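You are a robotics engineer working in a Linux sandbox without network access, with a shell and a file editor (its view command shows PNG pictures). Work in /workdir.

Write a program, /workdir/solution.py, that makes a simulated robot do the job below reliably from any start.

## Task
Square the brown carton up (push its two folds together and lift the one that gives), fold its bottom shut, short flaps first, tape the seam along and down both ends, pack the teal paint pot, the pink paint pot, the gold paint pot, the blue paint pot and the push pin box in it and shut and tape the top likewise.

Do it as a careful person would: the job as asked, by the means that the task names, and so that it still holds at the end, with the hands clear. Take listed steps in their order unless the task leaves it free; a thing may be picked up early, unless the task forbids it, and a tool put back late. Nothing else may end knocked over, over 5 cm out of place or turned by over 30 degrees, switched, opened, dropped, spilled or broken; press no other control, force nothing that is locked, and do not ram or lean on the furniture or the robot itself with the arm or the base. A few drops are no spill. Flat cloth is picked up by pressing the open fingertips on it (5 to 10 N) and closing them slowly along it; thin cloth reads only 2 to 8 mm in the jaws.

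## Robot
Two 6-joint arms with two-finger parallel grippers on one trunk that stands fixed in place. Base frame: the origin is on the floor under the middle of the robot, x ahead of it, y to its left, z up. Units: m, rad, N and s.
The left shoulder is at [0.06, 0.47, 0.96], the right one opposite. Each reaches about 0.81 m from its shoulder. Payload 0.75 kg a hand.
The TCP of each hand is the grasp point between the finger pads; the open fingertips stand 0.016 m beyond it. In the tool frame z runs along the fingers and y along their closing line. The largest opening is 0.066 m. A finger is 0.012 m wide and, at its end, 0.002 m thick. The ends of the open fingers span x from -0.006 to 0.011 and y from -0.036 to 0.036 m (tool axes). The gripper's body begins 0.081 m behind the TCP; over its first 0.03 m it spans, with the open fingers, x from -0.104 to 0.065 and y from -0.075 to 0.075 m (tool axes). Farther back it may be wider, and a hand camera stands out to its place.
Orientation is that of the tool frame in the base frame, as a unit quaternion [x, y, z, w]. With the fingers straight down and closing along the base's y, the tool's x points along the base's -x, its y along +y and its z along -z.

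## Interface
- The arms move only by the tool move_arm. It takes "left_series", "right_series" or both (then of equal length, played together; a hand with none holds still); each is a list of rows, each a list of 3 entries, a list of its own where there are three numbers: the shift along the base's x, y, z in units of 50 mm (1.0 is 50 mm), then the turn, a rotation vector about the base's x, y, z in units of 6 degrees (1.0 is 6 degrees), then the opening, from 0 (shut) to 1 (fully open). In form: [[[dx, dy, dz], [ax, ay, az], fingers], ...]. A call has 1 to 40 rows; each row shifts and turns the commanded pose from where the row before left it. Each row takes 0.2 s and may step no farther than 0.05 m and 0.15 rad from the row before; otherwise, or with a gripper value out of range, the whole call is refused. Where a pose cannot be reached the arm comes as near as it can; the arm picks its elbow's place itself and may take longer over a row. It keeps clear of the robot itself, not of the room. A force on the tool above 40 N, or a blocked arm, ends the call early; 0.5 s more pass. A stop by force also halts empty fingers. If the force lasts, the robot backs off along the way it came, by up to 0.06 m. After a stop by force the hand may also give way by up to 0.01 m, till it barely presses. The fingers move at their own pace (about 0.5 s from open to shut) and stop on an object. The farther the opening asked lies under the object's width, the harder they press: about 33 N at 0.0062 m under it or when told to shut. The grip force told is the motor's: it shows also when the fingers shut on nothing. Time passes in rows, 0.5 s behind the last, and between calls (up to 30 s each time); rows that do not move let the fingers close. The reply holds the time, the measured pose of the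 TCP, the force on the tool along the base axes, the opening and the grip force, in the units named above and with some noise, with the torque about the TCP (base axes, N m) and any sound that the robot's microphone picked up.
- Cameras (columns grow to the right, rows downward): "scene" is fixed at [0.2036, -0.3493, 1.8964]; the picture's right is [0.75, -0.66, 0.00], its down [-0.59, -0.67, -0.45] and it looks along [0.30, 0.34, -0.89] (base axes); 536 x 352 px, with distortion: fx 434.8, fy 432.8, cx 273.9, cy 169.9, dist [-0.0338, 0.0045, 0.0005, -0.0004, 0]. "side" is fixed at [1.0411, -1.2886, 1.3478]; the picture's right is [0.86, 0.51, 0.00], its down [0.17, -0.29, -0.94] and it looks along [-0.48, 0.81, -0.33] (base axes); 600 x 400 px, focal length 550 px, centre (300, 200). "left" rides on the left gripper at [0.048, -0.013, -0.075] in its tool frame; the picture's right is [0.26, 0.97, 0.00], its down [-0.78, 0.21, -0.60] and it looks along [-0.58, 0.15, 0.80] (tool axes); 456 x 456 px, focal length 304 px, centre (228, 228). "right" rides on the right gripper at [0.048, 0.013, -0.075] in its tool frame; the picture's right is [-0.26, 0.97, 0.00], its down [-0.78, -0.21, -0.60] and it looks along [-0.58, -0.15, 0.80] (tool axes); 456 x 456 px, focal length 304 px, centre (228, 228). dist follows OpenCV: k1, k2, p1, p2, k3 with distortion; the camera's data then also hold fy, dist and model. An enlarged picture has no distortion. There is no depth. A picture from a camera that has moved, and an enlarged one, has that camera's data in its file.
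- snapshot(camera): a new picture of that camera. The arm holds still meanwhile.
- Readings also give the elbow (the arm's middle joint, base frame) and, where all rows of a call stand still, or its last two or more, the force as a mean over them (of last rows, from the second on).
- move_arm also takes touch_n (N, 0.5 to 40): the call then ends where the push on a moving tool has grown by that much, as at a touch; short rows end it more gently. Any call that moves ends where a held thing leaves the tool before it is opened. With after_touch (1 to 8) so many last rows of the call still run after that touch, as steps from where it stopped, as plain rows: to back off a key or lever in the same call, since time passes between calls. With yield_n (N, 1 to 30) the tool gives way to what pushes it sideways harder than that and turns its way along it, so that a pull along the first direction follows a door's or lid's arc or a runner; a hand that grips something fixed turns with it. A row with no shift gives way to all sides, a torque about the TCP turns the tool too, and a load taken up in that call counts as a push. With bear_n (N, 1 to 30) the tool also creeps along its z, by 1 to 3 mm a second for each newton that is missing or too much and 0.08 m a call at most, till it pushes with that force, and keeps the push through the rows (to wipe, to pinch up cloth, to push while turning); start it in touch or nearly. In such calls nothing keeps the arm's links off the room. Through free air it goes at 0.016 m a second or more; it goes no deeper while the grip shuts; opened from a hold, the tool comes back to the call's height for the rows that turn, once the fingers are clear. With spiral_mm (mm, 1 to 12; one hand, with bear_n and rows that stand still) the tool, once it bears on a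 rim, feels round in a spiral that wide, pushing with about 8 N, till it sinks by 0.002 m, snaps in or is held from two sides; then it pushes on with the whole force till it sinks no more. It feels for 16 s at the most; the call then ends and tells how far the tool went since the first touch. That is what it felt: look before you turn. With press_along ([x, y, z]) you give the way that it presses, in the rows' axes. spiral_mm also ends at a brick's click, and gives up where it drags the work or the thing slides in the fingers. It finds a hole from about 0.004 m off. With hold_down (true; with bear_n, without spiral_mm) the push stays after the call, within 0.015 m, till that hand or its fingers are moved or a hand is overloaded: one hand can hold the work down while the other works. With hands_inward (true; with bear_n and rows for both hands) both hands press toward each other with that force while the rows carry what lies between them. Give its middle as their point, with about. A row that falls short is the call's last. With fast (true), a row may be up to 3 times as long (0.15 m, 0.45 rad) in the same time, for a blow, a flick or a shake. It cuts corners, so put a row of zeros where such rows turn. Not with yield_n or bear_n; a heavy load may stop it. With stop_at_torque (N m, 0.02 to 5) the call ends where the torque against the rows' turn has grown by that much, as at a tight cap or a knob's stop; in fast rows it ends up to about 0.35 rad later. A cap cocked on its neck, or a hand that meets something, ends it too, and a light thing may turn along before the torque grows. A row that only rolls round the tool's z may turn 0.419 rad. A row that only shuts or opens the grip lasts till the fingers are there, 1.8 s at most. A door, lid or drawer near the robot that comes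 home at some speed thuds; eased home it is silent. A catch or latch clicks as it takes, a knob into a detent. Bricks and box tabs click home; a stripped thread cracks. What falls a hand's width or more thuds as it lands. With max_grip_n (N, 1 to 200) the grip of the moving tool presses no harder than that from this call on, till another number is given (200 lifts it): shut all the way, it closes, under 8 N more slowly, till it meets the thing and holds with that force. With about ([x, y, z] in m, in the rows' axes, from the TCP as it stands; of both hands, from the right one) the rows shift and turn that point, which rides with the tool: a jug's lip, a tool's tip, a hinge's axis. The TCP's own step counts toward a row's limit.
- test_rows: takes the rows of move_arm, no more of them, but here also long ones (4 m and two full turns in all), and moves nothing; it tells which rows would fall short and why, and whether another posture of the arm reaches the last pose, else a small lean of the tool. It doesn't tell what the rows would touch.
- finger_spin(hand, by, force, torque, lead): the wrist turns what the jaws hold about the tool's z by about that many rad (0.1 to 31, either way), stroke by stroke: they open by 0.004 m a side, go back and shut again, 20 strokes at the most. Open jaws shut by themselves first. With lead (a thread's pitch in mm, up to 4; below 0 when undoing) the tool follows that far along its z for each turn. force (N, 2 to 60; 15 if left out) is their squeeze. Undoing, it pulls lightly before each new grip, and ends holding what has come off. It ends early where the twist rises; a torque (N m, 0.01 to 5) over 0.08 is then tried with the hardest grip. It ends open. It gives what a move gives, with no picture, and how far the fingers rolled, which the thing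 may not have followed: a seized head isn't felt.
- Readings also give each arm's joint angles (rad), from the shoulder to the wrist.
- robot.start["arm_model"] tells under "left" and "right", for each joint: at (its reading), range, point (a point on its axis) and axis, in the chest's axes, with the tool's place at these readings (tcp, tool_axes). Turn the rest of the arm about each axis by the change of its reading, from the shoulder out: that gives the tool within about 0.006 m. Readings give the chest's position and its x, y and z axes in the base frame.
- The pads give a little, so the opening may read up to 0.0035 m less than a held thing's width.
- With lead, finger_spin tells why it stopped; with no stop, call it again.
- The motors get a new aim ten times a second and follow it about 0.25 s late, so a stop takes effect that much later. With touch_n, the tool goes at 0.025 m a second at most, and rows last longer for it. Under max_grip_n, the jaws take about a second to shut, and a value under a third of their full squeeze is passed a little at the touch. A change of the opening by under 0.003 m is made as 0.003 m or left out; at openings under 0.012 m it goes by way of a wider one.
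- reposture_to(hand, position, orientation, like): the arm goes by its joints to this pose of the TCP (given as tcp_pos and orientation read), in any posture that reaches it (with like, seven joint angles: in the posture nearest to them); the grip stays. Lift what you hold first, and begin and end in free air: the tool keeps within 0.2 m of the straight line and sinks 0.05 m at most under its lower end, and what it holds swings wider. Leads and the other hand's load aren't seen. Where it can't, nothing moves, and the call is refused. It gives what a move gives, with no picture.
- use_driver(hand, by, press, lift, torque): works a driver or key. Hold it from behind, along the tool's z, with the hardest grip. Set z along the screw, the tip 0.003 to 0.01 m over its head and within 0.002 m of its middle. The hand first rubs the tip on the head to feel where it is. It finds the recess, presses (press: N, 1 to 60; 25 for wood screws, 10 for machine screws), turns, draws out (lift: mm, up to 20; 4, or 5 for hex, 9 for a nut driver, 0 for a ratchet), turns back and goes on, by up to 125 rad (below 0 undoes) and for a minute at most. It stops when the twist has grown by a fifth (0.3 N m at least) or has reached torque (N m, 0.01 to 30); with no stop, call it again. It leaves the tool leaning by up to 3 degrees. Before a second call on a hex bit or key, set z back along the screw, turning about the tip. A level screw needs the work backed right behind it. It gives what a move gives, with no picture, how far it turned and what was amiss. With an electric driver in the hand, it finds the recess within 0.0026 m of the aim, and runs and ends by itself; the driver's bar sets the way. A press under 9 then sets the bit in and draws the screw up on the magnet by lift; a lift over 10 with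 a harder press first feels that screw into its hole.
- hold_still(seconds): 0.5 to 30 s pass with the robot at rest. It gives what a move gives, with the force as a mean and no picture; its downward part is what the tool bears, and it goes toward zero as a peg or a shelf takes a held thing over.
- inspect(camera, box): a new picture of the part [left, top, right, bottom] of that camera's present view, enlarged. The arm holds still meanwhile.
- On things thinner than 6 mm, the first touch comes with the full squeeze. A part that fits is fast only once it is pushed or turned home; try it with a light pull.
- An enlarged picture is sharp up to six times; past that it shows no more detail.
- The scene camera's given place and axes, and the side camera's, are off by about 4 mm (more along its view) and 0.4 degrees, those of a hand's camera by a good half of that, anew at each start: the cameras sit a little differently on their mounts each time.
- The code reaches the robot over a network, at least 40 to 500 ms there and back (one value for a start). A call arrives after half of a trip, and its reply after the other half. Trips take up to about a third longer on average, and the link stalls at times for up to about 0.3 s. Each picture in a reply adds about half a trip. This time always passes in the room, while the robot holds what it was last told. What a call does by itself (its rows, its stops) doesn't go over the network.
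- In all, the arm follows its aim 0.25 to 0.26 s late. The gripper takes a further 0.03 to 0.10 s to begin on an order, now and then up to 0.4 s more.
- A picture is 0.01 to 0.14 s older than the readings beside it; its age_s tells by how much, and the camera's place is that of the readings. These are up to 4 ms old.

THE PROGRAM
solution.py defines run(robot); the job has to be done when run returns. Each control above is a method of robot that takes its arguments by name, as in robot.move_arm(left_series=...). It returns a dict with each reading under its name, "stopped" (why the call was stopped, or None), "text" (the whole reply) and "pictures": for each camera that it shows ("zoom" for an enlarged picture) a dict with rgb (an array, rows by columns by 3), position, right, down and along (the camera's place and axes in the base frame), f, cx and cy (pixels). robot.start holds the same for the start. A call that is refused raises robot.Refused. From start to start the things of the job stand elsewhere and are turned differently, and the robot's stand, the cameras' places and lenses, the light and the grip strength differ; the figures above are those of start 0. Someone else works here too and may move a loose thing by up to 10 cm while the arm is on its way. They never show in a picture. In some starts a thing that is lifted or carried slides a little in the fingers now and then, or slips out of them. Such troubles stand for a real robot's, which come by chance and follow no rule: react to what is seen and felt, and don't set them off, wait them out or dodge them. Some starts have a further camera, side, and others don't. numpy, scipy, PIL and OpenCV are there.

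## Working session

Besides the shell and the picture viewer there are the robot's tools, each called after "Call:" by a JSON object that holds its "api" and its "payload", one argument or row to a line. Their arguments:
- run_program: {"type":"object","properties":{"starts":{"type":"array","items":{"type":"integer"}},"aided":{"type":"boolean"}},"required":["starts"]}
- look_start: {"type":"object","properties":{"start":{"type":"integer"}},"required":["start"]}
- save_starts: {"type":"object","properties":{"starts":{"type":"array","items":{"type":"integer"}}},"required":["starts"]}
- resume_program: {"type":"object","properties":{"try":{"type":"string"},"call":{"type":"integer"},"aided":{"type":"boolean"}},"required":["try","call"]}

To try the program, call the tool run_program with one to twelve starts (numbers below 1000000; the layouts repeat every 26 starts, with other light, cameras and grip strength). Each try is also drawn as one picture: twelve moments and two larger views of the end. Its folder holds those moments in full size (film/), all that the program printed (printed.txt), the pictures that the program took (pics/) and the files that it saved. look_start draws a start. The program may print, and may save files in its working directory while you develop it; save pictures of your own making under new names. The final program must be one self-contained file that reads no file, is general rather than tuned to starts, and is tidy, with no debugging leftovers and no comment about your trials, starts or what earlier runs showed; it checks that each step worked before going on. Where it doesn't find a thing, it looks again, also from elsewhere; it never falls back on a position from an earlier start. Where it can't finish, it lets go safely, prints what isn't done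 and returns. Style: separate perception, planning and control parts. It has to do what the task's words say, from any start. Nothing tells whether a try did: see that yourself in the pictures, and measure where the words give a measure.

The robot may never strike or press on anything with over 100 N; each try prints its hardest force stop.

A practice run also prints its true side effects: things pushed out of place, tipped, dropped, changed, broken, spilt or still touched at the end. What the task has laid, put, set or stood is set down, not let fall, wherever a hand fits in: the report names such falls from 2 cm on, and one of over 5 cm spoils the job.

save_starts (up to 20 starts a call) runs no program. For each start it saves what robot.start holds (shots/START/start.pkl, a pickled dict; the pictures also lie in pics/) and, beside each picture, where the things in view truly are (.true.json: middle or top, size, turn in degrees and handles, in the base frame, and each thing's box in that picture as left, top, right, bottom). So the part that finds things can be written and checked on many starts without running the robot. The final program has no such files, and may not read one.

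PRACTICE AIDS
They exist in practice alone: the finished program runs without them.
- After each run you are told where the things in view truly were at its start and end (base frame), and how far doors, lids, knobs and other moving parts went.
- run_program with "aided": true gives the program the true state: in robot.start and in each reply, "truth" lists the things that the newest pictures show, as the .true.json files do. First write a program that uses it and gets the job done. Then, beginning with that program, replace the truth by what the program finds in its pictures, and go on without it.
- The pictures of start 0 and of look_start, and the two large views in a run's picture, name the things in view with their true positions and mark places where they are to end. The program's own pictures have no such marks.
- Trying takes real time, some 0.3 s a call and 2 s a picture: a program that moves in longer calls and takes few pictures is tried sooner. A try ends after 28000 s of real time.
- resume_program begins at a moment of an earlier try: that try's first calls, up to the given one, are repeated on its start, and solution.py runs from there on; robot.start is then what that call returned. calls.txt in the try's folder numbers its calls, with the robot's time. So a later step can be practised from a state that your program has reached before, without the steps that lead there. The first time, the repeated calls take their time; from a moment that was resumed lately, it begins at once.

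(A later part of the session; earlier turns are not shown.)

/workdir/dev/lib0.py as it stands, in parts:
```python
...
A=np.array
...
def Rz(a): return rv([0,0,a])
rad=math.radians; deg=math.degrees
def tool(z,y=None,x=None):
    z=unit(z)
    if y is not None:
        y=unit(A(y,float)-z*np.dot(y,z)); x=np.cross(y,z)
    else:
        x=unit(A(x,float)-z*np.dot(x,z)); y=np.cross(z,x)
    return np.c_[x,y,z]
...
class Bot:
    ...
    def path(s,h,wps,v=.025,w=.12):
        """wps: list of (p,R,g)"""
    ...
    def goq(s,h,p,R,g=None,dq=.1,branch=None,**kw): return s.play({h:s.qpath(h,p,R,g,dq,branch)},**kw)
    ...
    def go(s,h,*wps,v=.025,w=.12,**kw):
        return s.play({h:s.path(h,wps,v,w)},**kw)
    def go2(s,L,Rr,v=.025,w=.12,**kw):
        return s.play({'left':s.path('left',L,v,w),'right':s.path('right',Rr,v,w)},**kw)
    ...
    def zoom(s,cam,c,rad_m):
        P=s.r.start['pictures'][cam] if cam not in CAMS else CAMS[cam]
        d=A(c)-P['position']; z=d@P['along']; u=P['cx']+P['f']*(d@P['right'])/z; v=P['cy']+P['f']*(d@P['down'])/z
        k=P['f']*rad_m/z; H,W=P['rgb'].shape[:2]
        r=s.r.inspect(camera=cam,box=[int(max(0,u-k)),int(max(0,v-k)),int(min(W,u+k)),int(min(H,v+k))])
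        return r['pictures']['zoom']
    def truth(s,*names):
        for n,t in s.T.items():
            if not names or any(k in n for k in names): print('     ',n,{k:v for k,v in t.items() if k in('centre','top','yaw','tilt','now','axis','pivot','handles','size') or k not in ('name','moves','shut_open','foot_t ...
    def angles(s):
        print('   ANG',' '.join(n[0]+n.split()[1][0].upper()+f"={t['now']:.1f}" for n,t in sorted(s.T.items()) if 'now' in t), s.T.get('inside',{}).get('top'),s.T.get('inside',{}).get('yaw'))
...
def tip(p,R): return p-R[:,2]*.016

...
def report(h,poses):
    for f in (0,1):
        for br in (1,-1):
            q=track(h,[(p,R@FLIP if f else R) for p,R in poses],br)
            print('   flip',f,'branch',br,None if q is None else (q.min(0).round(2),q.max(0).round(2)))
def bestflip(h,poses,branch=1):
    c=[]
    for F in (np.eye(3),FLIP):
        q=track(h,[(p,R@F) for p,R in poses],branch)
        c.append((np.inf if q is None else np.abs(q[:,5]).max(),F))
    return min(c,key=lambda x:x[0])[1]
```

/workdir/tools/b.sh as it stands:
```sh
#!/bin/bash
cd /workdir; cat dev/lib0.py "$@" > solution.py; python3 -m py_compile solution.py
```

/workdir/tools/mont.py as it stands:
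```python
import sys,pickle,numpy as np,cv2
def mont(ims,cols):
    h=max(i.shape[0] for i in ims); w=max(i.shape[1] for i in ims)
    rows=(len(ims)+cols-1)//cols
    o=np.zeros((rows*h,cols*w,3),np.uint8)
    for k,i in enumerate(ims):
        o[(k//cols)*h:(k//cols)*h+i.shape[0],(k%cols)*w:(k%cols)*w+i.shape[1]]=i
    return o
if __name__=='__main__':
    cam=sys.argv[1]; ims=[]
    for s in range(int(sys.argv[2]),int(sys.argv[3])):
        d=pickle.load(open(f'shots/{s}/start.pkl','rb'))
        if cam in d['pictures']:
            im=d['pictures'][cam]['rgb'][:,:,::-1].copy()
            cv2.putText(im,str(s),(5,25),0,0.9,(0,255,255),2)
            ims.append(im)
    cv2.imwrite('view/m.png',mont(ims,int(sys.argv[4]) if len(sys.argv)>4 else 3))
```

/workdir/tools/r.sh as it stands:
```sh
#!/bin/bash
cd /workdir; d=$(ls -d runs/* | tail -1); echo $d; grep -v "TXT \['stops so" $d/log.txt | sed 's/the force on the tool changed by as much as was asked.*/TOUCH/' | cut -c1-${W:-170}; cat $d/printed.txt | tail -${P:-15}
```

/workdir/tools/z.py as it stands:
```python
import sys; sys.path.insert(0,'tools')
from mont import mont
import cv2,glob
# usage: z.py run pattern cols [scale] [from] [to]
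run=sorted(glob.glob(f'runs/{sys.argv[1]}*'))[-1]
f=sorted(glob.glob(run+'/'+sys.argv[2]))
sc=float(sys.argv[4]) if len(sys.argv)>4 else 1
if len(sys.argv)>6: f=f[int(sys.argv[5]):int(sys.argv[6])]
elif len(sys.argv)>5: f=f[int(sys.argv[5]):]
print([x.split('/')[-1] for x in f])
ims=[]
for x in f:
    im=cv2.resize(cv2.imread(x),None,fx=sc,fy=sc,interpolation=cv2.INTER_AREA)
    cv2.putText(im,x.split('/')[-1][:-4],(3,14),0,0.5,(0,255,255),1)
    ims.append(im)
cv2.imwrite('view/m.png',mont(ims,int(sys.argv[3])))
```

View /workdir/start0/pics/000_scene.png

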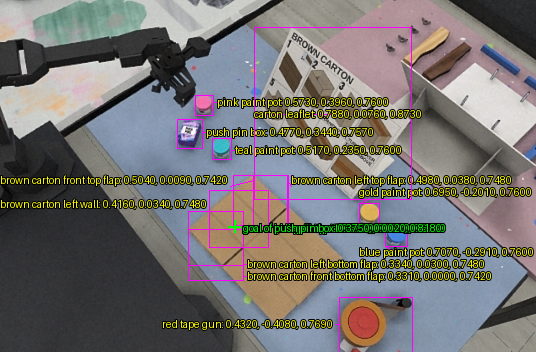

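View /workdir/view/layouts.png

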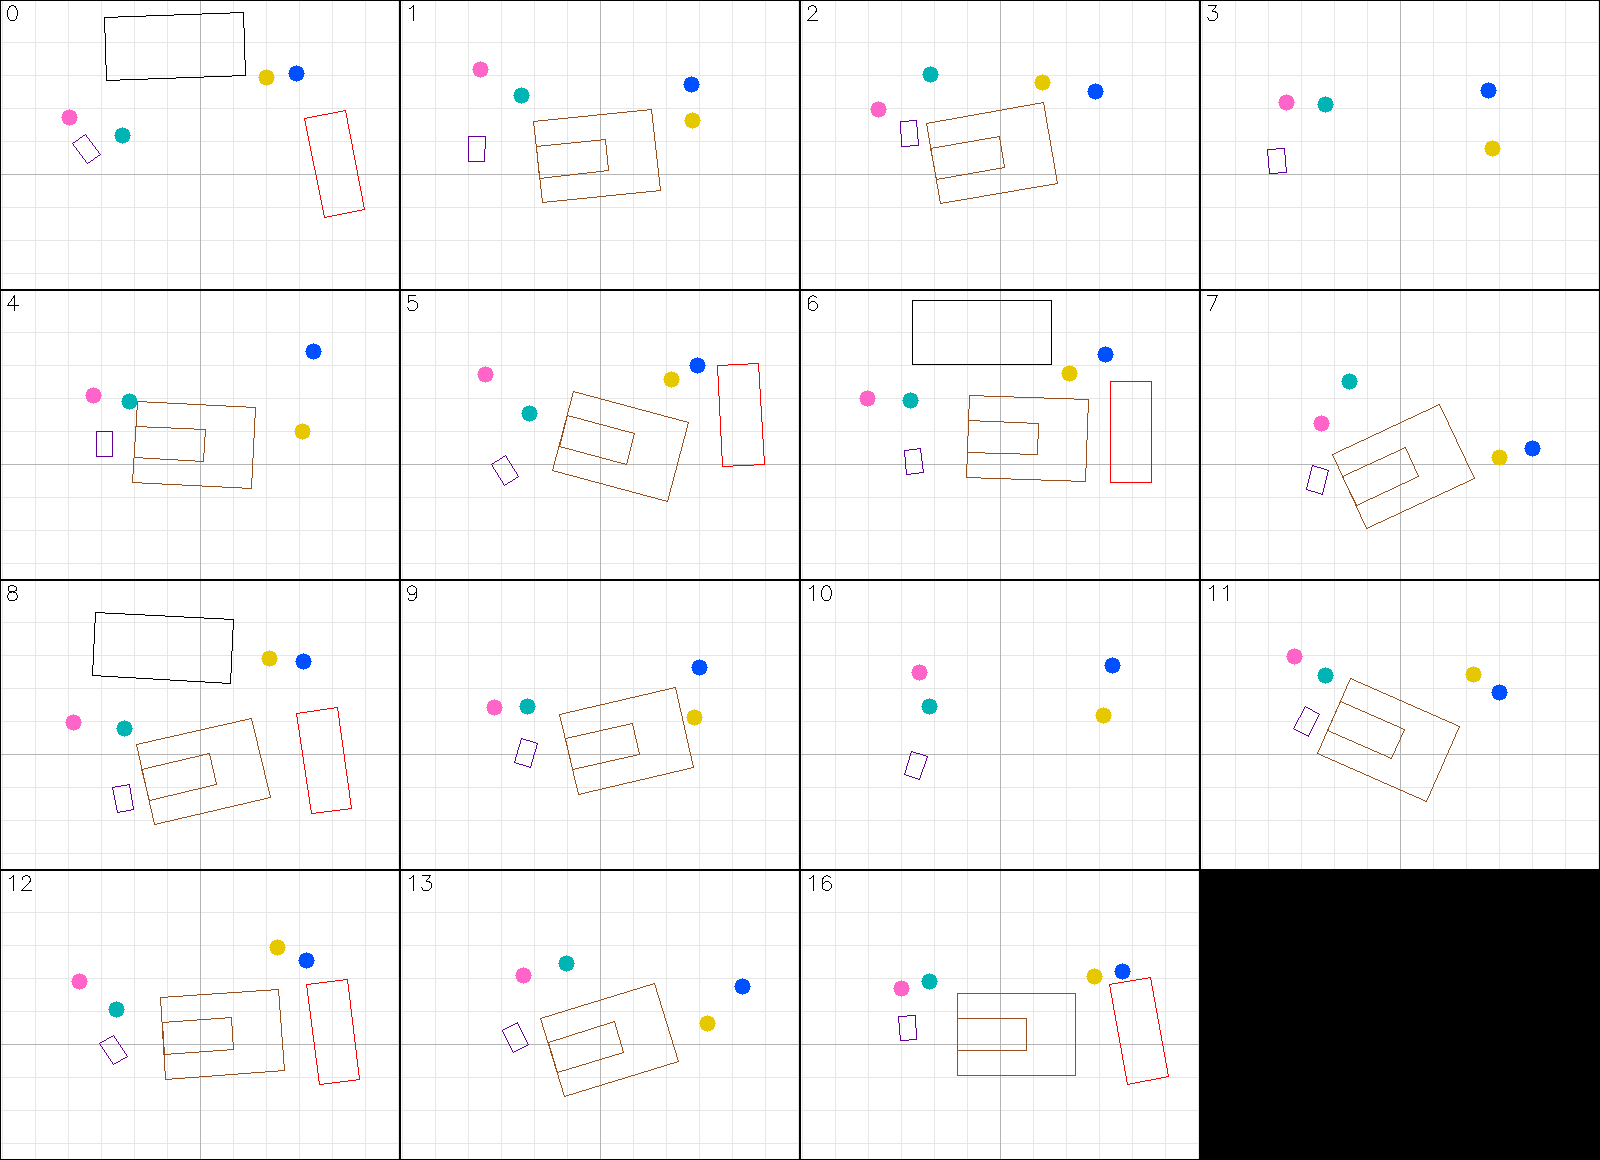

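```bash
cd /workdir; python3 tools/z.py 027 'pics/*zoom.png' 3 0.8; ls runs/027*/film; cat shots/20/pics/000_scene.true.json | head -c 3500
```

```text
['071_zoom.png', '074_zoom.png', '077_zoom.png']
00_89s.png
01_89s.png
02_94s.png
03_94s.png
04_100s.png
05_100s.png
06_106s.png
07_106s.png
08_113s.png
09_113s.png
10_118s.png
11_118s.png
{"time_s": 0.0, "things": [{"name": "brown carton", "centre": [0.43, 0.025, 0.742], "size": [0.21, 0.096, 0.004], "yaw": -90.0, "tilt": 0, "foot_top_z": [0.74, 0.743]}, {"name": "teal paint pot", "centre": [0.59, 0.215, 0.76], "size": [0.051, 0.051, 0.04], "yaw": -79.0, "tilt": 0, "foot_top_z": [0.74, 0.78], "box": [176, 164, 196, 184]}, {"name": "brown carton inside", "top": [0.388, 0.025, 0.818], "size": [0.198, 0.138], "yaw": -90.0}, {"name": "pink paint pot", "centre": [0.57, 0.3, 0.76], "size": [0.051, 0.051, 0.04], "yaw": -76.0, "tilt": 0, "foot_top_z": [0.74, 0.78], "box": [151, 181, 171, 201]}, {"name": "gold paint pot", "centre": [0.605, -0.285, 0.76], "size": [0.051, 0.051, 0.04], "yaw": -99.0, "tilt": 0, "foot_top_z": [0.74, 0.78], "box": [325, 98, 343, 117]}, {"name": "blue paint pot", "centre": [0.62, -0.37, 0.76], "size": [0.051, 0.051, 0.04], "yaw": -103.0, "tilt": 0, "foot_top_z": [0.74, 0.78], "box": [347, 84, 366, 104]}, {"name": "push pin box", "centre": [0.45, 0.28, 0.757], "size": [0.05, 0.075, 0.034], "yaw": -87.0, "tilt": 0, "foot_top_z": [0.74, 0.774], "box": [168, 213, 191, 240]}, {"name": "brown carton back bottom flap", "centre": [0.344, -0.125, 0.751], "handles": [[0.314, -0.159, 0.751]], "moves": "turns", "axis": [0.0, -1.0, 0.0], "pivot": [0.382, -0.125, 0.751], "now": 0.0, "shut_open": [90.0, 0.0], "box": [287, 195, 359, 230]}, {"name": "brown carton back wall", "centre": [0.43, -0.125, 0.751], "moves": "turns",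 "axis": [-1.0, 0.0, 0.0], "pivot": [0.43, -0.23, 0.749], "now": 178.0, "shut_open": [90.0, 0.0], "box": [272, 155, 343, 207]}, {"name": "brown carton front bottom flap", "centre": [0.344, 0.025, 0.742], "handles": [[0.314, 0.059, 0.742]], "moves": "turns", "axis": [0.0, 1.0, 0.0], "pivot": [0.382, 0.025, 0.742], "now": 0.0, "shut_open": [90.0, 0.0], "box": [249, 207, 311, 251]}, {"name": "brown carton left bottom flap", "centre": [0.348, 0.055, 0.748], "handles": [[0.318, 0.031, 0.749]], "moves": "turns", "axis": [0.0, -1.0, 0.03], "pivot": [0.386, 0.055, 0.748], "now": 0.0, "shut_open": [90.0, 0.0], "box": [241, 206, 294, 249]}, {"name": "brown carton back top flap", "centre": [0.516, -0.125, 0.751], "handles": [[0.546, -0.125, 0.751]], "moves": "turns", "axis": [0.0, 1.0, 0.0], "pivot": [0.478, -0.125, 0.751], "now": 0.0, "shut_open": [90.0, 0.0], "box": [264, 130, 326, 177]}, {"name": "brown carton left wall", "centre": [0.43, 0.055, 0.748], "moves": "turns", "axis": [-1.0, 0.0, 0.0], "pivot": [0.43, -0.02, 0.749], "now": 2.0, "shut_open": [90.0, 0.0], "box": [227, 178, 285, 226]}, {"name": "brown carton front top flap", "centre": [0.516, 0.025, 0.742], "handles": [[0.546, 0.025, 0.742]], "moves": "turns", "axis": [0.0, -1.0, 0.0], "pivot": [0.478, 0.025, 0.742], "now": 0.0, "shut_open": [90.0, 0.0], "box": [218, 155, 273, 178]}, {"name": "brown carton left top flap", "centre": [0.512, 0.055, 0.748], "handles": [[0.542, 0.055, 0.748]], "moves": "turns", "axis": [0.0, 1.0, -0.03], "pivot": [0.474, 0.055, 0.748], "now": 0.0, "shut_open": [90.0, 0.0], "box": [219, 156, 272, 198]}, {"name": "red tape gun", "centre": [0.442, -0.421, 0.769], "size": [0.307, 0.125, 0.058], "yaw": 10.0, "tilt": 0, "foot_top_z": [0.74, 0.798], "handles": [[0.353, -0.454, 0.769]], "box": [369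, 84, 437, 175]}]}
```

View /workdir/view/m.png

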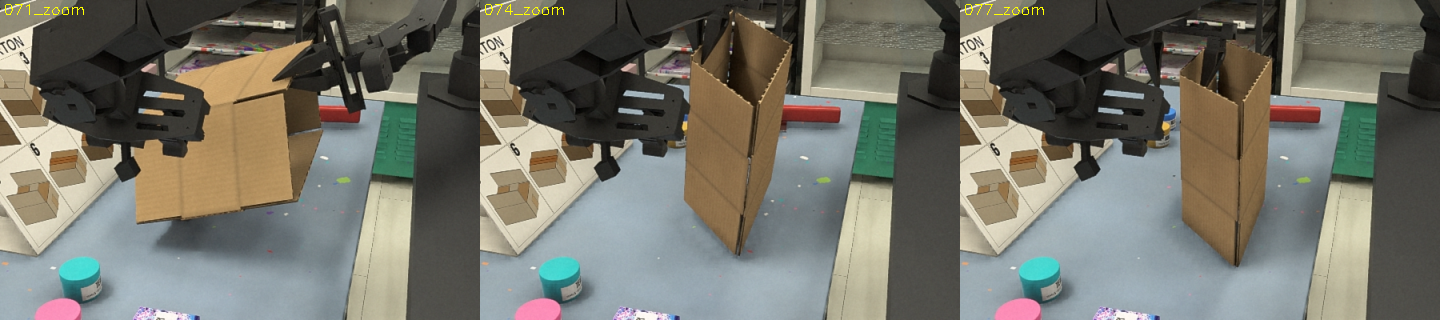

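```bash
cd /workdir; cat > dev/e13.py <<'E'
def run(robot):
    b=Bot(robot,('027',54,20))
    X=A([0,-1,0.]); Y=A([1,0,0.]); Z=A([0,0,1.])
    gl=A([.407,.043,.965]); gr=A([.407,-.168,.965])
    def pose(th,h,lean=12):
        u=X*np.cos(rad(th))+Y*np.sin(rad(th)); n=np.cross(Z,u)
        s=1 if h=='left' else 1
        return tool(-Z*np.cos(rad(lean))+u*np.sin(rad(lean)),y=n)
    F={}
    for h,g in (('left',gl),('right',gr)):
        ps=[(g,pose(t,h)) for t in (47,70,90,120,155)]
        report(h,ps); F[h]=bestflip(h,ps)
    P=lambda t,h:pose(t,h)@F[h]
    b.go('right',(b.p['right']+Z*.05+X*.02,))
    b.goq('right',gr+Z*.055,P(47,'right'),.6,branch=1)
    b.goq('left',gl+Z*.05+A([-.01,.01,0]),P(47,'left'),.6,branch=1)
    b.go2([(gl,)],[(gr,)],v=.01)
    b.go2([(None,None,0)],[(None,None,0)]); b.angles()
    sh=A([-.01,.05,0])
    b.go2([(gl+sh+Z*.015,)],[(gr+sh+Z*.015,)],v=.01); b.angles()
    gl=gl+sh; gr=gr+sh
    def to(th):
        b.go2([(gl+Z*.003,P(th,'left'))],[(gr+Z*.003,P(th,'right'))],v=.015); b.angles()
    for mx,back in ((110,75),(135,85),(155,90)):
        to(mx)
        b.zoom('side',A([.4,0,.9]),.25)
        to(back)
        b.go2([(None,None,.6)],[(None,None,.6)],quiet=True); b.r.hold_still(seconds=1); b.angles()
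        b.go2([(None,None,0)],[(None,None,0)],quiet=True)
    b.truth('carton','wall')
E
tools/b.sh dev/e13.py
```

```text
(no output)
```

Call:
{"api": "resume_program", "payload": {
  "try": "027_start20",
  "call": 54,
  "aided": true
}}

```text
start 20: the program ran to its end; ended at 164 s after 24 calls; force stops 0; side effects: kit carton left bottom is still touched; kit carton right bottom is still touched; picture: runs/029_start20/film.png
truly, at the start (base frame, m): brown carton middle [0.43, 0.025, 0.742], turned -90.0 degrees; teal paint pot middle [0.59, 0.215, 0.76], turned -79.0 degrees; brown carton inside top [0.388, 0.025, 0.818], turned -90.0 degrees; pink paint pot middle [0.57, 0.3, 0.76], turned -76.0 degrees; gold paint pot middle [0.605, -0.285, 0.76], turned -99.0 degrees; blue paint pot middle [0.62, -0.37, 0.76], turned -103.0 degrees; push pin box middle [0.45, 0.28, 0.757], turned -87.0 degrees; brown carton back bottom flap middle [0.344, -0.125, 0.751], turned to 0.0 degrees (shut 90.0, open 0.0); brown carton back wall middle [0.43, -0.125, 0.751], turned to 178.0 degrees (shut 90.0, open 0.0); brown carton front bottom flap middle [0.344, 0.025, 0.742], turned to 0.0 degrees (shut 90.0, open 0.0); brown carton left bottom flap middle [0.348, 0.055, 0.748], turned to 0.0 degrees (shut 90.0, open 0.0); brown carton back top flap middle [0.516, -0.125, 0.751], turned to 0.0 degrees (shut 90.0, open 0.0); brown carton left wall middle [0.43, 0.055, 0.748], turned to 2.0 degrees (shut 90.0, open 0.0); brown carton front top flap middle [0.516, 0.025, 0.742], turned to 0.0 degrees (shut 90.0, open 0.0); brown carton left top flap middle [0.512, 0.055, 0.748], turned to 0.0 degrees (shut 90.0, open 0.0); red tape gun middle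 [0.442, -0.421, 0.769], turned 10.0 degrees
truly, at the end (base frame, m): brown carton middle [0.324, -0.014, 0.864], turned -88.0 degrees; teal paint pot middle [0.59, 0.215, 0.76], turned -79.0 degrees; brown carton inside top [0.4, -0.011, 0.906], turned -88.0 degrees; pink paint pot middle [0.57, 0.3, 0.76], turned -76.0 degrees; gold paint pot middle [0.605, -0.285, 0.76], turned -99.0 degrees; blue paint pot middle [0.62, -0.37, 0.76], turned -103.0 degrees; push pin box middle [0.447, 0.281, 0.757], turned -88.0 degrees; brown carton left bottom flap middle [0.397, 0.092, 0.946], turned to 1.0 degrees (shut 90.0, open 0.0); brown carton right bottom flap middle [0.405, -0.119, 0.947], turned to 2.3 degrees (shut 90.0, open 0.0); brown carton left wall middle [0.397, 0.093, 0.864], turned to 87.6 degrees (shut 90.0, open 0.0); brown carton right wall middle [0.405, -0.121, 0.864], turned to 87.6 degrees (shut 90.0, open 0.0); brown carton front bottom flap middle [0.323, -0.014, 0.95], turned to -1.5 degrees (shut 90.0, open 0.0); brown carton back bottom flap middle [0.478, -0.014, 0.95], turned to -1.5 degrees (shut 90.0, open 0.0); brown carton back wall middle [0.477, -0.014, 0.864], turned to 92.4 degrees (shut 90.0, open 0.0); brown carton left top flap middle [0.397, 0.093, 0.782], turned to -0.7 degrees (shut 90.0, open 0.0); brown carton right top flap middle [0.404, -0.121, 0.782], turned to -0.0 degrees (shut 90.0, open 0.0)
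truly, parts that move: brown carton back bottom flap turns from 90 (shut) to 0 (open) degrees: 0 at the start, -2.1 to 0.3 on the way, -1.5 at the end; brown carton back wall turns from 90 (shut) to 0 (open) degrees: 178 at the start, 45 to 178 on the way, 92.4 at the end; brown carton front bottom flap turns from 90 (shut) to 0 (open) degrees: 0 at the start, -2.2 to 0.3 on the way, -1.5 at the end; brown carton left bottom flap turns from 90 (shut) to 0 (open) degrees: 0 at the start, -0.2 to 5.1 on the way, 1 at the end; brown carton back top flap turns from 90 (shut) to 0 (open) degrees: 0 at the start, 0 to 1.3 on the way, 1.3 at the end; brown carton left wall turns from 90 (shut) to 0 (open) degrees: 2 at the start, 2 to 135 on the way, 87.6 at the end; brown carton front top flap turns from 90 (shut) to 0 (open) degrees: 0 at the start, 0 to 0 on the way, 0 at the end; brown carton left top flap turns from 90 (shut) to 0 (open) degrees: 0 at the start, -0.7 to 0 on the way, -0.7 at the end
```

```bash
cd /workdir; tools/r.sh; python3 tools/z.py $(ls runs | tail -1) 'pics/*zoom.png' 3 0.8
```

```text
runs/029_start20
   flip 0 branch 1 (array([-0.96,  0.56,  0.36,  0.03,  1.29, -2.03]), array([-0.9 ,  0.95,  1.09,  0.21,  1.93, -0.15]))
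   flip 0 branch -1 None
   flip 1 branch 1 (array([-0.96,  0.56,  0.36,  0.03,  1.29,  1.11]), array([-0.9 ,  0.95,  1.09,  0.21,  1.93,  2.99]))
   flip 1 branch -1 None
   flip 0 branch 1 (array([ 0.68,  0.24,  1.4 , -0.21,  1.11, -0.49]), array([0.81, 0.37, 1.59, 0.1 , 1.38, 1.6 ]))
   flip 0 branch -1 None
   flip 1 branch 1 None
   flip 1 branch -1 None
#55 r p 477 -66 996 e -1 -0 -15 | -1 1 -1 F 2 1 -4 w 65.9
   q [ 0.7   0.79  0.53  0.2   1.65 -0.82] -> [ 0.81  0.34  1.25 -0.21  1.55  1.56]
#56 r p 412 -169 1019 e 5 -1 -1 | -3 2 -0 F 9 8 1 w 40.1
   q [-0.17  0.19  1.78 -0.91  1.2   1.78] -> [-0.9   0.5   1.02  0.03  1.41 -0.15]
#57 l p 400 52 1015 e 3 -1 0 | 1 -0 0 F -8 10 -4 w 40.1
#58 l p 411 39 970 e 4 -4 5 | 1 -1 -0 F 1 -0 4 w 40.1
#58 r p 409 -171 968 e 2 -3 3 | -3 1 -0 F 5 6 2 w 40.1
#59 l p 411 40 969 e 4 -3 4 | 1 -1 0 F -2 2 3 w 2.5
#59 r p 410 -171 968 e 3 -3 3 | -2 1 -1 F 5 5 0 w 2.5
   ANG bB=0.3 bW=133.3 fB=0.3 lB=0.2 lT=-0.7 lW=46.6 rB=1.1 rT=-0.0 rW=46.7 [0.43, -0.009, 0.906] -89.0
#60 l p 402 87 974 e 5 -6 -6 | 1 -0 0 F 6 -9 1 w 2.5
#60 r p 397 -124 983 e 0 -6 3 | -3 1 -1 F -6 -9 -4 w 2.5
   ANG bB=0.3 bW=133.1 fB=0.1 lB=2.8 lT=-0.7 lW=46.9 rB=-1.8 rT=-0.0 rW=46.9 [0.419, 0.037, 0.913] -90.0
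#61 l p 397 88 970 e 0 -5 2 | 2 1 -0 F -7 8 -1 w 2.3
#61 r p 401 -120 970 e 4 -2 2 | -2 -1 -2 F 7 8 2 w 2.5
   ANG bB=0.3 bW=73.4 fB=0.1 lB=1.9 lT=-0.7 lW=106.6 rB=3.5 rT=-0.0 rW=106.6 [0.401, -0.035, 0.907] -89.0
#63 l p 400 85 970 e 3 -8 2 | 1 -1 1 F 5 -8 5 w 2.5
#63 r p 398 -124 974 e 1 -6 6 | -2 0 -1 F -6 -8 -1 w 2.5
   ANG bB=0.3 bW=104.6 fB=0.1 lB=1.9 lT=-0.7 lW=75.3 rB=1.7 rT=-0.0 rW=75.3 [0.4, 0.002, 0.909] -90.0
   ANG bB=0.3 bW=112.5 fB=0.1 lB=1.3 lT=-0.7 lW=67.5 rB=1.4 rT=-0.0 rW=67.5 [0.405, 0.009, 0.906] -86.0
#67 l p 399 91 968 e 2 -2 -0 | 2 1 -0 F -7 10 -0 w 2.3
#67 r p 404 -121 974 e 7 -3 6 | -1 -2 -2 F 6 5 4 w 2.5
   ANG bB=-0.5 bW=52.2 fB=-0.9 lB=3.8 lT=-0.7 lW=127.8 rB=4.4 rT=-0.0 rW=127.8 [0.423, -0.055, 0.906] -85.0
#69 l p 400 84 968 e 3 -8 0 | 1 -1 1 F 6 -11 4 w 2.5
#69 r p 397 -123 974 e -0 -5 6 | -2 0 -0 F -6 -8 0 w 2.5
   ANG bB=-0.6 bW=97.2 fB=-0.9 lB=1.0 lT=-0.7 lW=82.8 rB=2.8 rT=-0.0 rW=82.8 [0.401, -0.007, 0.907] -87.0
   ANG bB=-0.6 bW=98.1 fB=-0.9 lB=1.0 lT=-0.7 lW=81.9 rB=1.2 rT=-0.0 rW=81.9 [0.401, -0.006, 0.906] -87.0
#73 l p 391 85 968 e -6 -8 0 | 3 2 -2 F -12 13 -3 w 3.6
#73 r p 407 -127 975 e 10 -9 7 | -0 -2 -3 F 7 3 3 w 4.2
   ANG bB=-2.0 bW=45.0 fB=-2.2 lB=5.1 lT=-0.7 lW=135.0 rB=5.3 rT=-0.0 rW=135.0 [0.429, -0.066, 0.906] -82.0
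#75 l p 402 86 967 e 5 -7 -1 | 2 -0 1 F 7 -11 4 w 2.5
#75 r p 396 -122 973 e -1 -3 5 | -2 -0 -0 F -4 -7 0 w 2.5
   ANG bB=-1.5 bW=91.4 fB=-1.5 lB=1.6 lT=-0.7 lW=88.6 rB=2.9 rT=-0.0 rW=88.6 [0.401, -0.013, 0.906] -88.0
   ANG bB=-1.5 bW=91.7 fB=-1.5 lB=1.5 lT=-0.7 lW=88.3 rB=1.2 rT=-0.0 rW=88.3 [0.401, -0.013, 0.906] -88.0
      carton {'centre': [0.324, -0.014, 0.864], 'size': [0.21, 0.096, 0.004], 'yaw': -88.0, 'tilt': 90}
      left wall {'centre': [0.397, 0.093, 0.864], 'axis': [0.0, 0.0, 1.0], 'pivot': [0.472, 0.091, 0.864], 'now': 87.7}
      right wall {'centre': [0.405, -0.121, 0.864], 'axis': [0.0, 0.0, 1.0], 'pivot': [0.33, -0.119, 0.864], 'now': 87.7}
      back wall {'centre': [0.477, -0.014, 0.864], 'axis': [0.0, 0.0, 1.0], 'pivot': [0.48, -0.119, 0.864], 'now': 92.3}
['079_zoom.png', '089_zoom.png', '096_zoom.png', '103_zoom.png']
```

View /workdir/view/m.png

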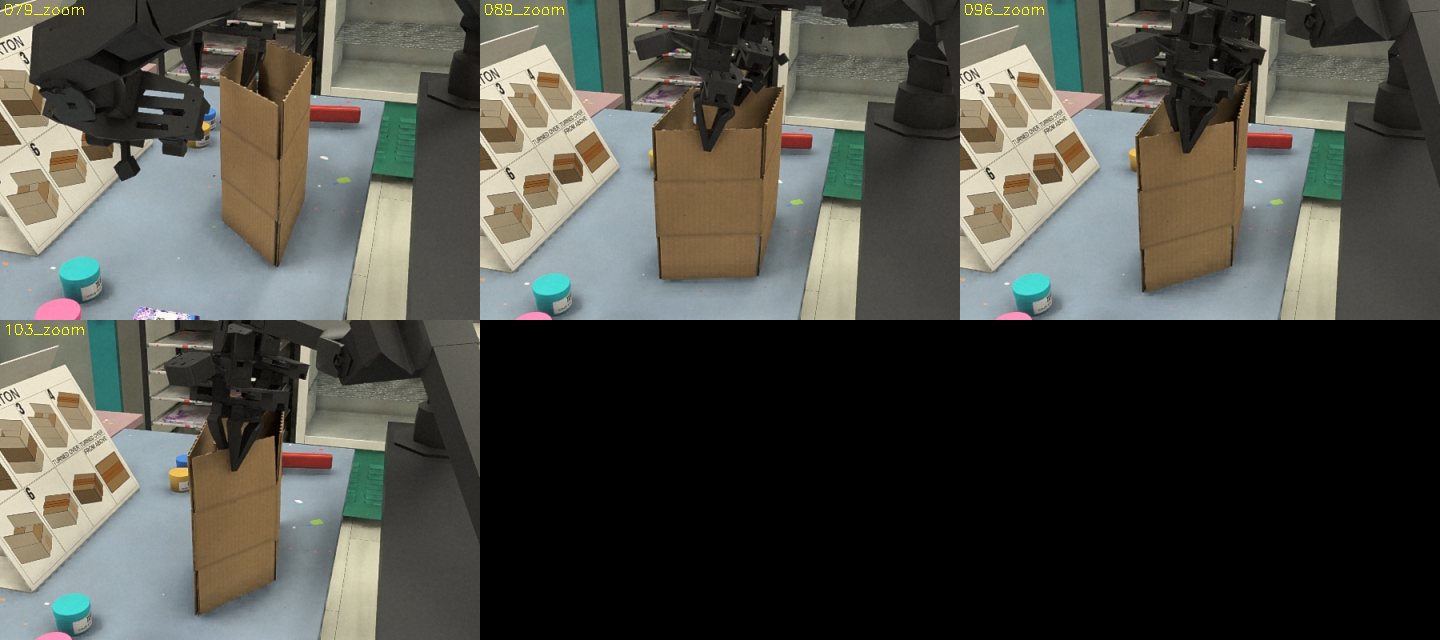

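```bash
cd /workdir; tail -8 runs/029*/calls.txt | cut -c1-150; cat > dev/e14.py <<'E'
def run(robot):
    b=Bot(robot,('029',78,20))
    Z=A([0,0,1.]); c=A([.401,-.014,.908]); L=Rz(rad(2))[:,1]; W=Rz(rad(2))[:,0]
    b.go2([(None,None,.6)],[(None,None,.6)],quiet=True)
    b.go2([(b.p['left']+Z*.06,)],[(b.p['right']+Z*.06,)],quiet=True)
    def pose(s,a,r,lean,off=0):
        R=tool(-Z+W*np.tan(rad(12))-s*L*np.tan(rad(lean)),y=L)
        d=Z*np.cos(rad(a))-s*L*np.sin(rad(a)); n=Z*np.sin(rad(a))+s*L*np.cos(rad(a))
        return tip(c+s*L*.105+d*r+n*(.004+off)+W*.01,R),R,0
    def up(p,h): return (p[0]+Z*h,p[1],p[2])
    b.goq('left',*up(pose(1,0,.055,25,.02),.05),branch=1)
    b.goq('right',*up(pose(-1,0,.055,25,.02),.05),branch=1)
    b.go2([pose(1,0,.055,25,.02)],[pose(-1,0,.055,25,.02)]); b.angles()
    def arc(*aa,r=.05):
        b.go2([pose(1,a,r,25-a/10) for a in aa],[pose(-1,a,r,25-a/10) for a in aa],v=.012); b.angles()
    arc(0,15,30); arc(45,60); arc(75,90)
    b.zoom('side',A([.4,0,.9]),.25)
    def rel():
        b.go2([up(pose(1,90,.05,16),.06)],[up(pose(-1,90,.05,16),.06)],quiet=True); b.angles()
    rel()
    arc(90,105,115,r=.045); rel()
    arc(90,110,125,135,r=.045); b.zoom('side',A([.4,0,.9]),.25); rel()
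    arc(90,110,130,150,r=.045); b.zoom('side',A([.4,0,.9]),.25); rel()
    b.zoom('scene',A([.4,0,.9]),.2)
    b.truth('carton','wall')
E
tools/b.sh dev/e14.py
```

```text
71 152.6 s hold_still
72 153.8 s move_arm
73 156.8 s move_arm
74 157.1 s inspect
75 160.0 s move_arm
76 161.3 s move_arm
77 163.1 s hold_still
78 164.2 s move_arm
```

Call:
{"api": "resume_program", "payload": {
  "try": "029_start20",
  "call": 78,
  "aided": true
}}

```text
start 20: the program ran to its end; ended at 194 s after 19 calls; force stops 0; side effects: none; picture: runs/030_start20/film.png
truly, at the start (base frame, m): brown carton middle [0.43, 0.025, 0.742], turned -90.0 degrees; teal paint pot middle [0.59, 0.215, 0.76], turned -79.0 degrees; brown carton inside top [0.388, 0.025, 0.818], turned -90.0 degrees; pink paint pot middle [0.57, 0.3, 0.76], turned -76.0 degrees; gold paint pot middle [0.605, -0.285, 0.76], turned -99.0 degrees; blue paint pot middle [0.62, -0.37, 0.76], turned -103.0 degrees; push pin box middle [0.45, 0.28, 0.757], turned -87.0 degrees; brown carton back bottom flap middle [0.344, -0.125, 0.751], turned to 0.0 degrees (shut 90.0, open 0.0); brown carton back wall middle [0.43, -0.125, 0.751], turned to 178.0 degrees (shut 90.0, open 0.0); brown carton front bottom flap middle [0.344, 0.025, 0.742], turned to 0.0 degrees (shut 90.0, open 0.0); brown carton left bottom flap middle [0.348, 0.055, 0.748], turned to 0.0 degrees (shut 90.0, open 0.0); brown carton back top flap middle [0.516, -0.125, 0.751], turned to 0.0 degrees (shut 90.0, open 0.0); brown carton left wall middle [0.43, 0.055, 0.748], turned to 2.0 degrees (shut 90.0, open 0.0); brown carton front top flap middle [0.516, 0.025, 0.742], turned to 0.0 degrees (shut 90.0, open 0.0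); brown carton left top flap middle [0.512, 0.055, 0.748], turned to 0.0 degrees (shut 90.0, open 0.0); red tape gun middle [0.442, -0.421, 0.769], turned 10.0 degrees
truly, at the end (base frame, m): brown carton middle [0.32, -0.008, 0.864], turned -90.0 degrees; teal paint pot middle [0.59, 0.215, 0.76], turned -79.0 degrees; brown carton inside top [0.397, -0.008, 0.906], turned -90.0 degrees; pink paint pot middle [0.57, 0.3, 0.76], turned -76.0 degrees; gold paint pot middle [0.605, -0.285, 0.76], turned -99.0 degrees; blue paint pot middle [0.62, -0.37, 0.76], turned -103.0 degrees; push pin box middle [0.447, 0.281, 0.757], turned -88.0 degrees; brown carton right bottom flap middle [0.398, -0.083, 0.923], turned to 67.1 degrees (shut 90.0, open 0.0); brown carton left bottom flap middle [0.395, 0.059, 0.92], turned to 72.1 degrees (shut 90.0, open 0.0); brown carton back bottom flap middle [0.474, -0.014, 0.95], turned to -1.4 degrees (shut 90.0, open 0.0); brown carton front bottom flap middle [0.319, -0.008, 0.95], turned to -1.5 degrees (shut 90.0, open 0.0); brown carton left wall middle [0.396, 0.096, 0.864], turned to 87.5 degrees (shut 90.0, open 0.0); brown carton right wall middle [0.397, -0.118, 0.864], turned to 87.5 degrees (shut 90.0, open 0.0); brown carton back wall middle [0.473, -0.014, 0.864], turned to 92.5 degrees (shut 90.0, open 0.0); brown carton left top flap middle [0.396, 0.096, 0.782], turned to -0.7 degrees (shut 90.0, open 0.0); brown carton right top flap middle [0.397, -0.118, 0.782], turned to -0.0 degrees (shut 90.0, open 0.0)
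truly, parts that move: brown carton back bottom flap turns from 90 (shut) to 0 (open) degrees: 0 at the start, -2.1 to 0.3 on the way, -1.4 at the end; brown carton back wall turns from 90 (shut) to 0 (open) degrees: 178 at the start, 45 to 178 on the way, 92.5 at the end; brown carton front bottom flap turns from 90 (shut) to 0 (open) degrees: 0 at the start, -3.5 to 0.3 on the way, -1.5 at the end; brown carton left bottom flap turns from 90 (shut) to 0 (open) degrees: 0 at the start, -0.2 to 134.9 on the way, 72.1 at the end; brown carton back top flap turns from 90 (shut) to 0 (open) degrees: 0 at the start, 0 to 1.3 on the way, 1.3 at the end; brown carton left wall turns from 90 (shut) to 0 (open) degrees: 2 at the start, 2 to 135 on the way, 87.5 at the end; brown carton front top flap turns from 90 (shut) to 0 (open) degrees: 0 at the start, 0 to 0 on the way, 0 at the end; brown carton left top flap turns from 90 (shut) to 0 (open) degrees: 0 at the start, -0.7 to 0 on the way, -0.7 at the end
```

```bash
cd /workdir; tools/r.sh; python3 tools/z.py $(ls runs | tail -1) 'pics/*zoom.png' 3 0.8 1
```

```text
runs/030_start20
   q [-0.91  0.45  1.06  0.16  1.5  -0.91] -> [-0.72  0.16  1.55 -0.21  1.   -0.64]
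#81 l p 410 117 1022 e 7 -5 -5 | 3 1 1 F 7 -7 1 w 0.0
   q [ 0.87  0.34  1.22 -0.16  1.45  0.88] -> [0.64 0.13 1.59 0.28 1.03 0.46]
#82 r p 415 -148 1026 e 2 1 -1 | -3 0 -1 F 8 6 2 w 0.0
#83 l p 408 118 982 e 5 -3 5 | 2 -0 1 F 2 -0 4 w 0.0
#83 r p 413 -149 988 e 0 0 10 | -2 -1 -1 F 0 1 3 w 0.0
   ANG bB=-1.4 bW=92.8 fB=-1.5 lB=1.2 lT=-0.7 lW=87.2 rB=1.3 rT=-0.0 rW=87.2 [0.4, -0.01, 0.906] -88.0
#84 l p 416 84 968 e 11 9 1 | 2 -0 1 F -7 12 0 w 0.0
#84 r p 419 -118 973 e 8 -15 5 | -2 -0 -2 F -6 -11 0 w 0.0
   ANG bB=-1.4 bW=92.8 fB=-1.5 lB=16.6 lT=-0.7 lW=87.2 rB=14.2 rT=-0.0 rW=87.2 [0.407, -0.01, 0.906] -88.0
#85 l p 414 61 955 e 9 6 4 | 2 -1 1 F -6 10 2 w 0.0
#85 r p 418 -94 960 e 8 -12 9 | -2 -1 -2 F -5 -9 2 w 0.0
   ANG bB=-1.4 bW=92.9 fB=-1.4 lB=50.3 lT=-0.7 lW=87.1 rB=46.6 rT=-0.0 rW=87.1 [0.406, -0.01, 0.906] -88.0
#86 l p 413 49 933 e 7 3 6 | 2 -0 1 F -7 8 5 w 0.0
#86 r p 416 -81 936 e 6 -8 9 | -2 -1 -1 F -5 -7 2 w 0.0
   ANG bB=-1.4 bW=92.7 fB=-1.5 lB=82.0 lT=-0.7 lW=87.3 rB=79.9 rT=-0.0 rW=87.3 [0.405, -0.01, 0.906] -88.0
   ANG bB=-1.4 bW=93.4 fB=-1.4 lB=45.9 lT=-0.7 lW=86.6 rB=45.1 rT=-0.0 rW=86.6 [0.404, -0.008, 0.906] -88.0
#89 l p 411 45 919 e 5 -7 11 | 1 -1 0 F 2 -3 6 w 0.0
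#89 r p 410 -75 927 e 0 5 19 | -0 -2 -1 F -0 1 10 w 0.0
   ANG bB=-1.5 bW=92.5 fB=-1.6 lB=99.4 lT=-0.7 lW=87.5 rB=90.6 rT=-0.0 rW=87.5 [0.403, -0.009, 0.906] -89.0
   ANG bB=-1.5 bW=93.2 fB=-1.5 lB=50.6 lT=-0.7 lW=86.8 rB=46.2 rT=-0.0 rW=86.8 [0.402, -0.008, 0.906] -89.0
#91 l p 407 50 905 e 2 -10 10 | 0 -1 -0 F 2 -4 4 w 0.0
#91 r p 409 -81 910 e -1 6 16 | -0 -1 -0 F 1 4 6 w 0.0
   ANG bB=-1.4 bW=92.6 fB=-3.5 lB=118.2 lT=-0.7 lW=87.4 rB=112.2 rT=-0.0 rW=87.4 [0.401, -0.008, 0.906] -89.0
   ANG bB=-1.4 bW=92.6 fB=-1.4 lB=62.3 lT=-0.7 lW=87.4 rB=59.0 rT=-0.0 rW=87.4 [0.399, -0.008, 0.906] -89.0
#94 l p 406 58 895 e 1 -10 8 | 1 -1 -0 F 1 -4 4 w 0.0
#94 r p 407 -88 903 e -3 8 17 | -0 -1 0 F 3 4 6 w 0.0
   ANG bB=-1.4 bW=93.1 fB=-2.2 lB=134.5 lT=-0.7 lW=86.9 rB=123.9 rT=-0.0 rW=86.9 [0.398, -0.008, 0.906] -89.0
   ANG bB=-1.4 bW=92.5 fB=-1.5 lB=72.1 lT=-0.7 lW=87.5 rB=67.1 rT=-0.0 rW=87.5 [0.397, -0.008, 0.906] -90.0
      carton {'centre': [0.32, -0.008, 0.864], 'size': [0.21, 0.096, 0.004], 'yaw': -90.0, 'tilt': 90}
      left wall {'centre': [0.396, 0.096, 0.864], 'axis': [0.0, 0.0, 1.0], 'pivot': [0.471, 0.091, 0.864], 'now': 87.5}
      right wall {'centre': [0.397, -0.118, 0.864], 'axis': [0.0, 0.0, 1.0], 'pivot': [0.322, -0.113, 0.864], 'now': 87.5}
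      back wall {'centre': [0.473, -0.014, 0.864], 'axis': [0.0, 0.0, 1.0], 'pivot': [0.472, -0.119, 0.864], 'now': 92.5}
['125_zoom.png', '129_zoom.png', '131_zoom.png']
```

View /workdir/view/m.png

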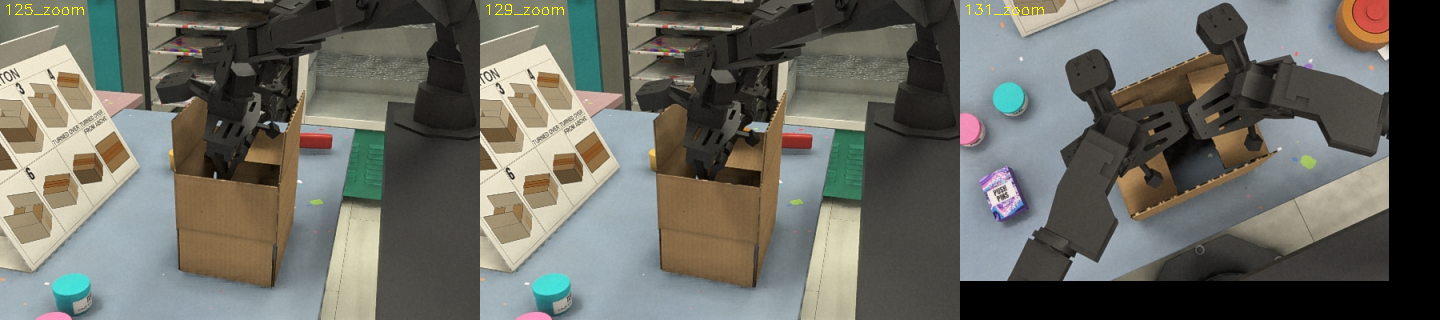

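```bash
cd /workdir; ls view; for r in 003 004 005 006 007 008 009 010 011 012 013 014; do echo $r $(ls runs/$r*/pics | grep png | tr '\n' ' '); done
```

```text
layouts.png
m.png
m1.png
003 000_left.png 000_right.png 000_scene.png 000_side.png 001_zoom.png 002_zoom.png 003_zoom.png 004_zoom.png 005_zoom.png
004 000_left.png 000_right.png 000_scene.png 000_side.png 001_zoom.png 002_zoom.png 003_zoom.png 004_zoom.png 005_zoom.png 006_zoom.png
005 000_left.png 000_right.png 000_scene.png 000_side.png 006_right.png 007_zoom.png 008_zoom.png 011_right.png 012_zoom.png 013_zoom.png 015_right.png 016_zoom.png 019_zoom.png 022_right.png 024_right.png 027_right.png
006 000_left.png 000_right.png 000_scene.png 000_side.png 006_zoom.png 007_zoom.png 011_zoom.png 014_zoom.png 016_zoom.png 019_zoom.png 021_zoom.png 024_zoom.png 026_zoom.png
007 000_left.png 000_right.png 000_scene.png 000_side.png 009_zoom.png 011_zoom.png 013_zoom.png 016_zoom.png 018_zoom.png 020_zoom.png 023_zoom.png
008 000_left.png 000_right.png 000_scene.png 000_side.png 009_zoom.png 011_zoom.png 013_zoom.png 016_zoom.png 018_zoom.png 020_zoom.png 023_zoom.png
009 000_left.png 000_right.png 000_scene.png 000_side.png 008_zoom.png 009_zoom.png 014_zoom.png 027_zoom.png 040_zoom.png
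010 000_left.png 000_right.png 000_scene.png 000_side.png 010_zoom.png 014_zoom.png 017_zoom.png 019_zoom.png 022_zoom.png 025_zoom.png 027_zoom.png 028_zoom.png
011 000_left.png 000_right.png 000_scene.png 000_side.png 009_right.png 011_zoom.png 015_zoom.png 018_zoom.png 020_zoom.png 023_zoom.png 027_zoom.png 029_zoom.png 030_zoom.png
012 000_left.png 000_right.png 000_scene.png 000_side.png 008_zoom.png 010_zoom.png 012_zoom.png 015_zoom.png 017_zoom.png 018_zoom.png
013 000_left.png 000_right.png 000_scene.png 000_side.png 010_zoom.png 012_zoom.png 015_zoom.png 017_zoom.png 020_zoom.png 021_zoom.png
014 000_left.png 000_right.png 000_scene.png 000_side.png 010_zoom.png 012_zoom.png 015_zoom.png 018_zoom.png 020_zoom.png 023_zoom.png 024_zoom.png 027_zoom.png 030_zoom.png
```

```bash
cd /workdir; python3 - <<'E'
import sys,glob,cv2
sys.path.insert(0,'tools')
from mont import mont
f=sorted(glob.glob('runs/003*/pics/*zoom.png'))+sorted(glob.glob('runs/004*/pics/*zoom.png'))+sorted(glob.glob('runs/005*/pics/*zoom.png'))
ims=[]
for x in f:
    im=cv2.imread(x); s=380/max(im.shape[:2]); im=cv2.resize(im,None,fx=s,fy=s,interpolation=cv2.INTER_AREA)
    cv2.putText(im,x[5:8]+'/'+x.split('/')[-1][:3],(3,14),0,0.5,(0,255,255),1); ims.append(im)
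cv2.imwrite('view/m.png',mont(ims,5))
E
```

```text
(no output)
```

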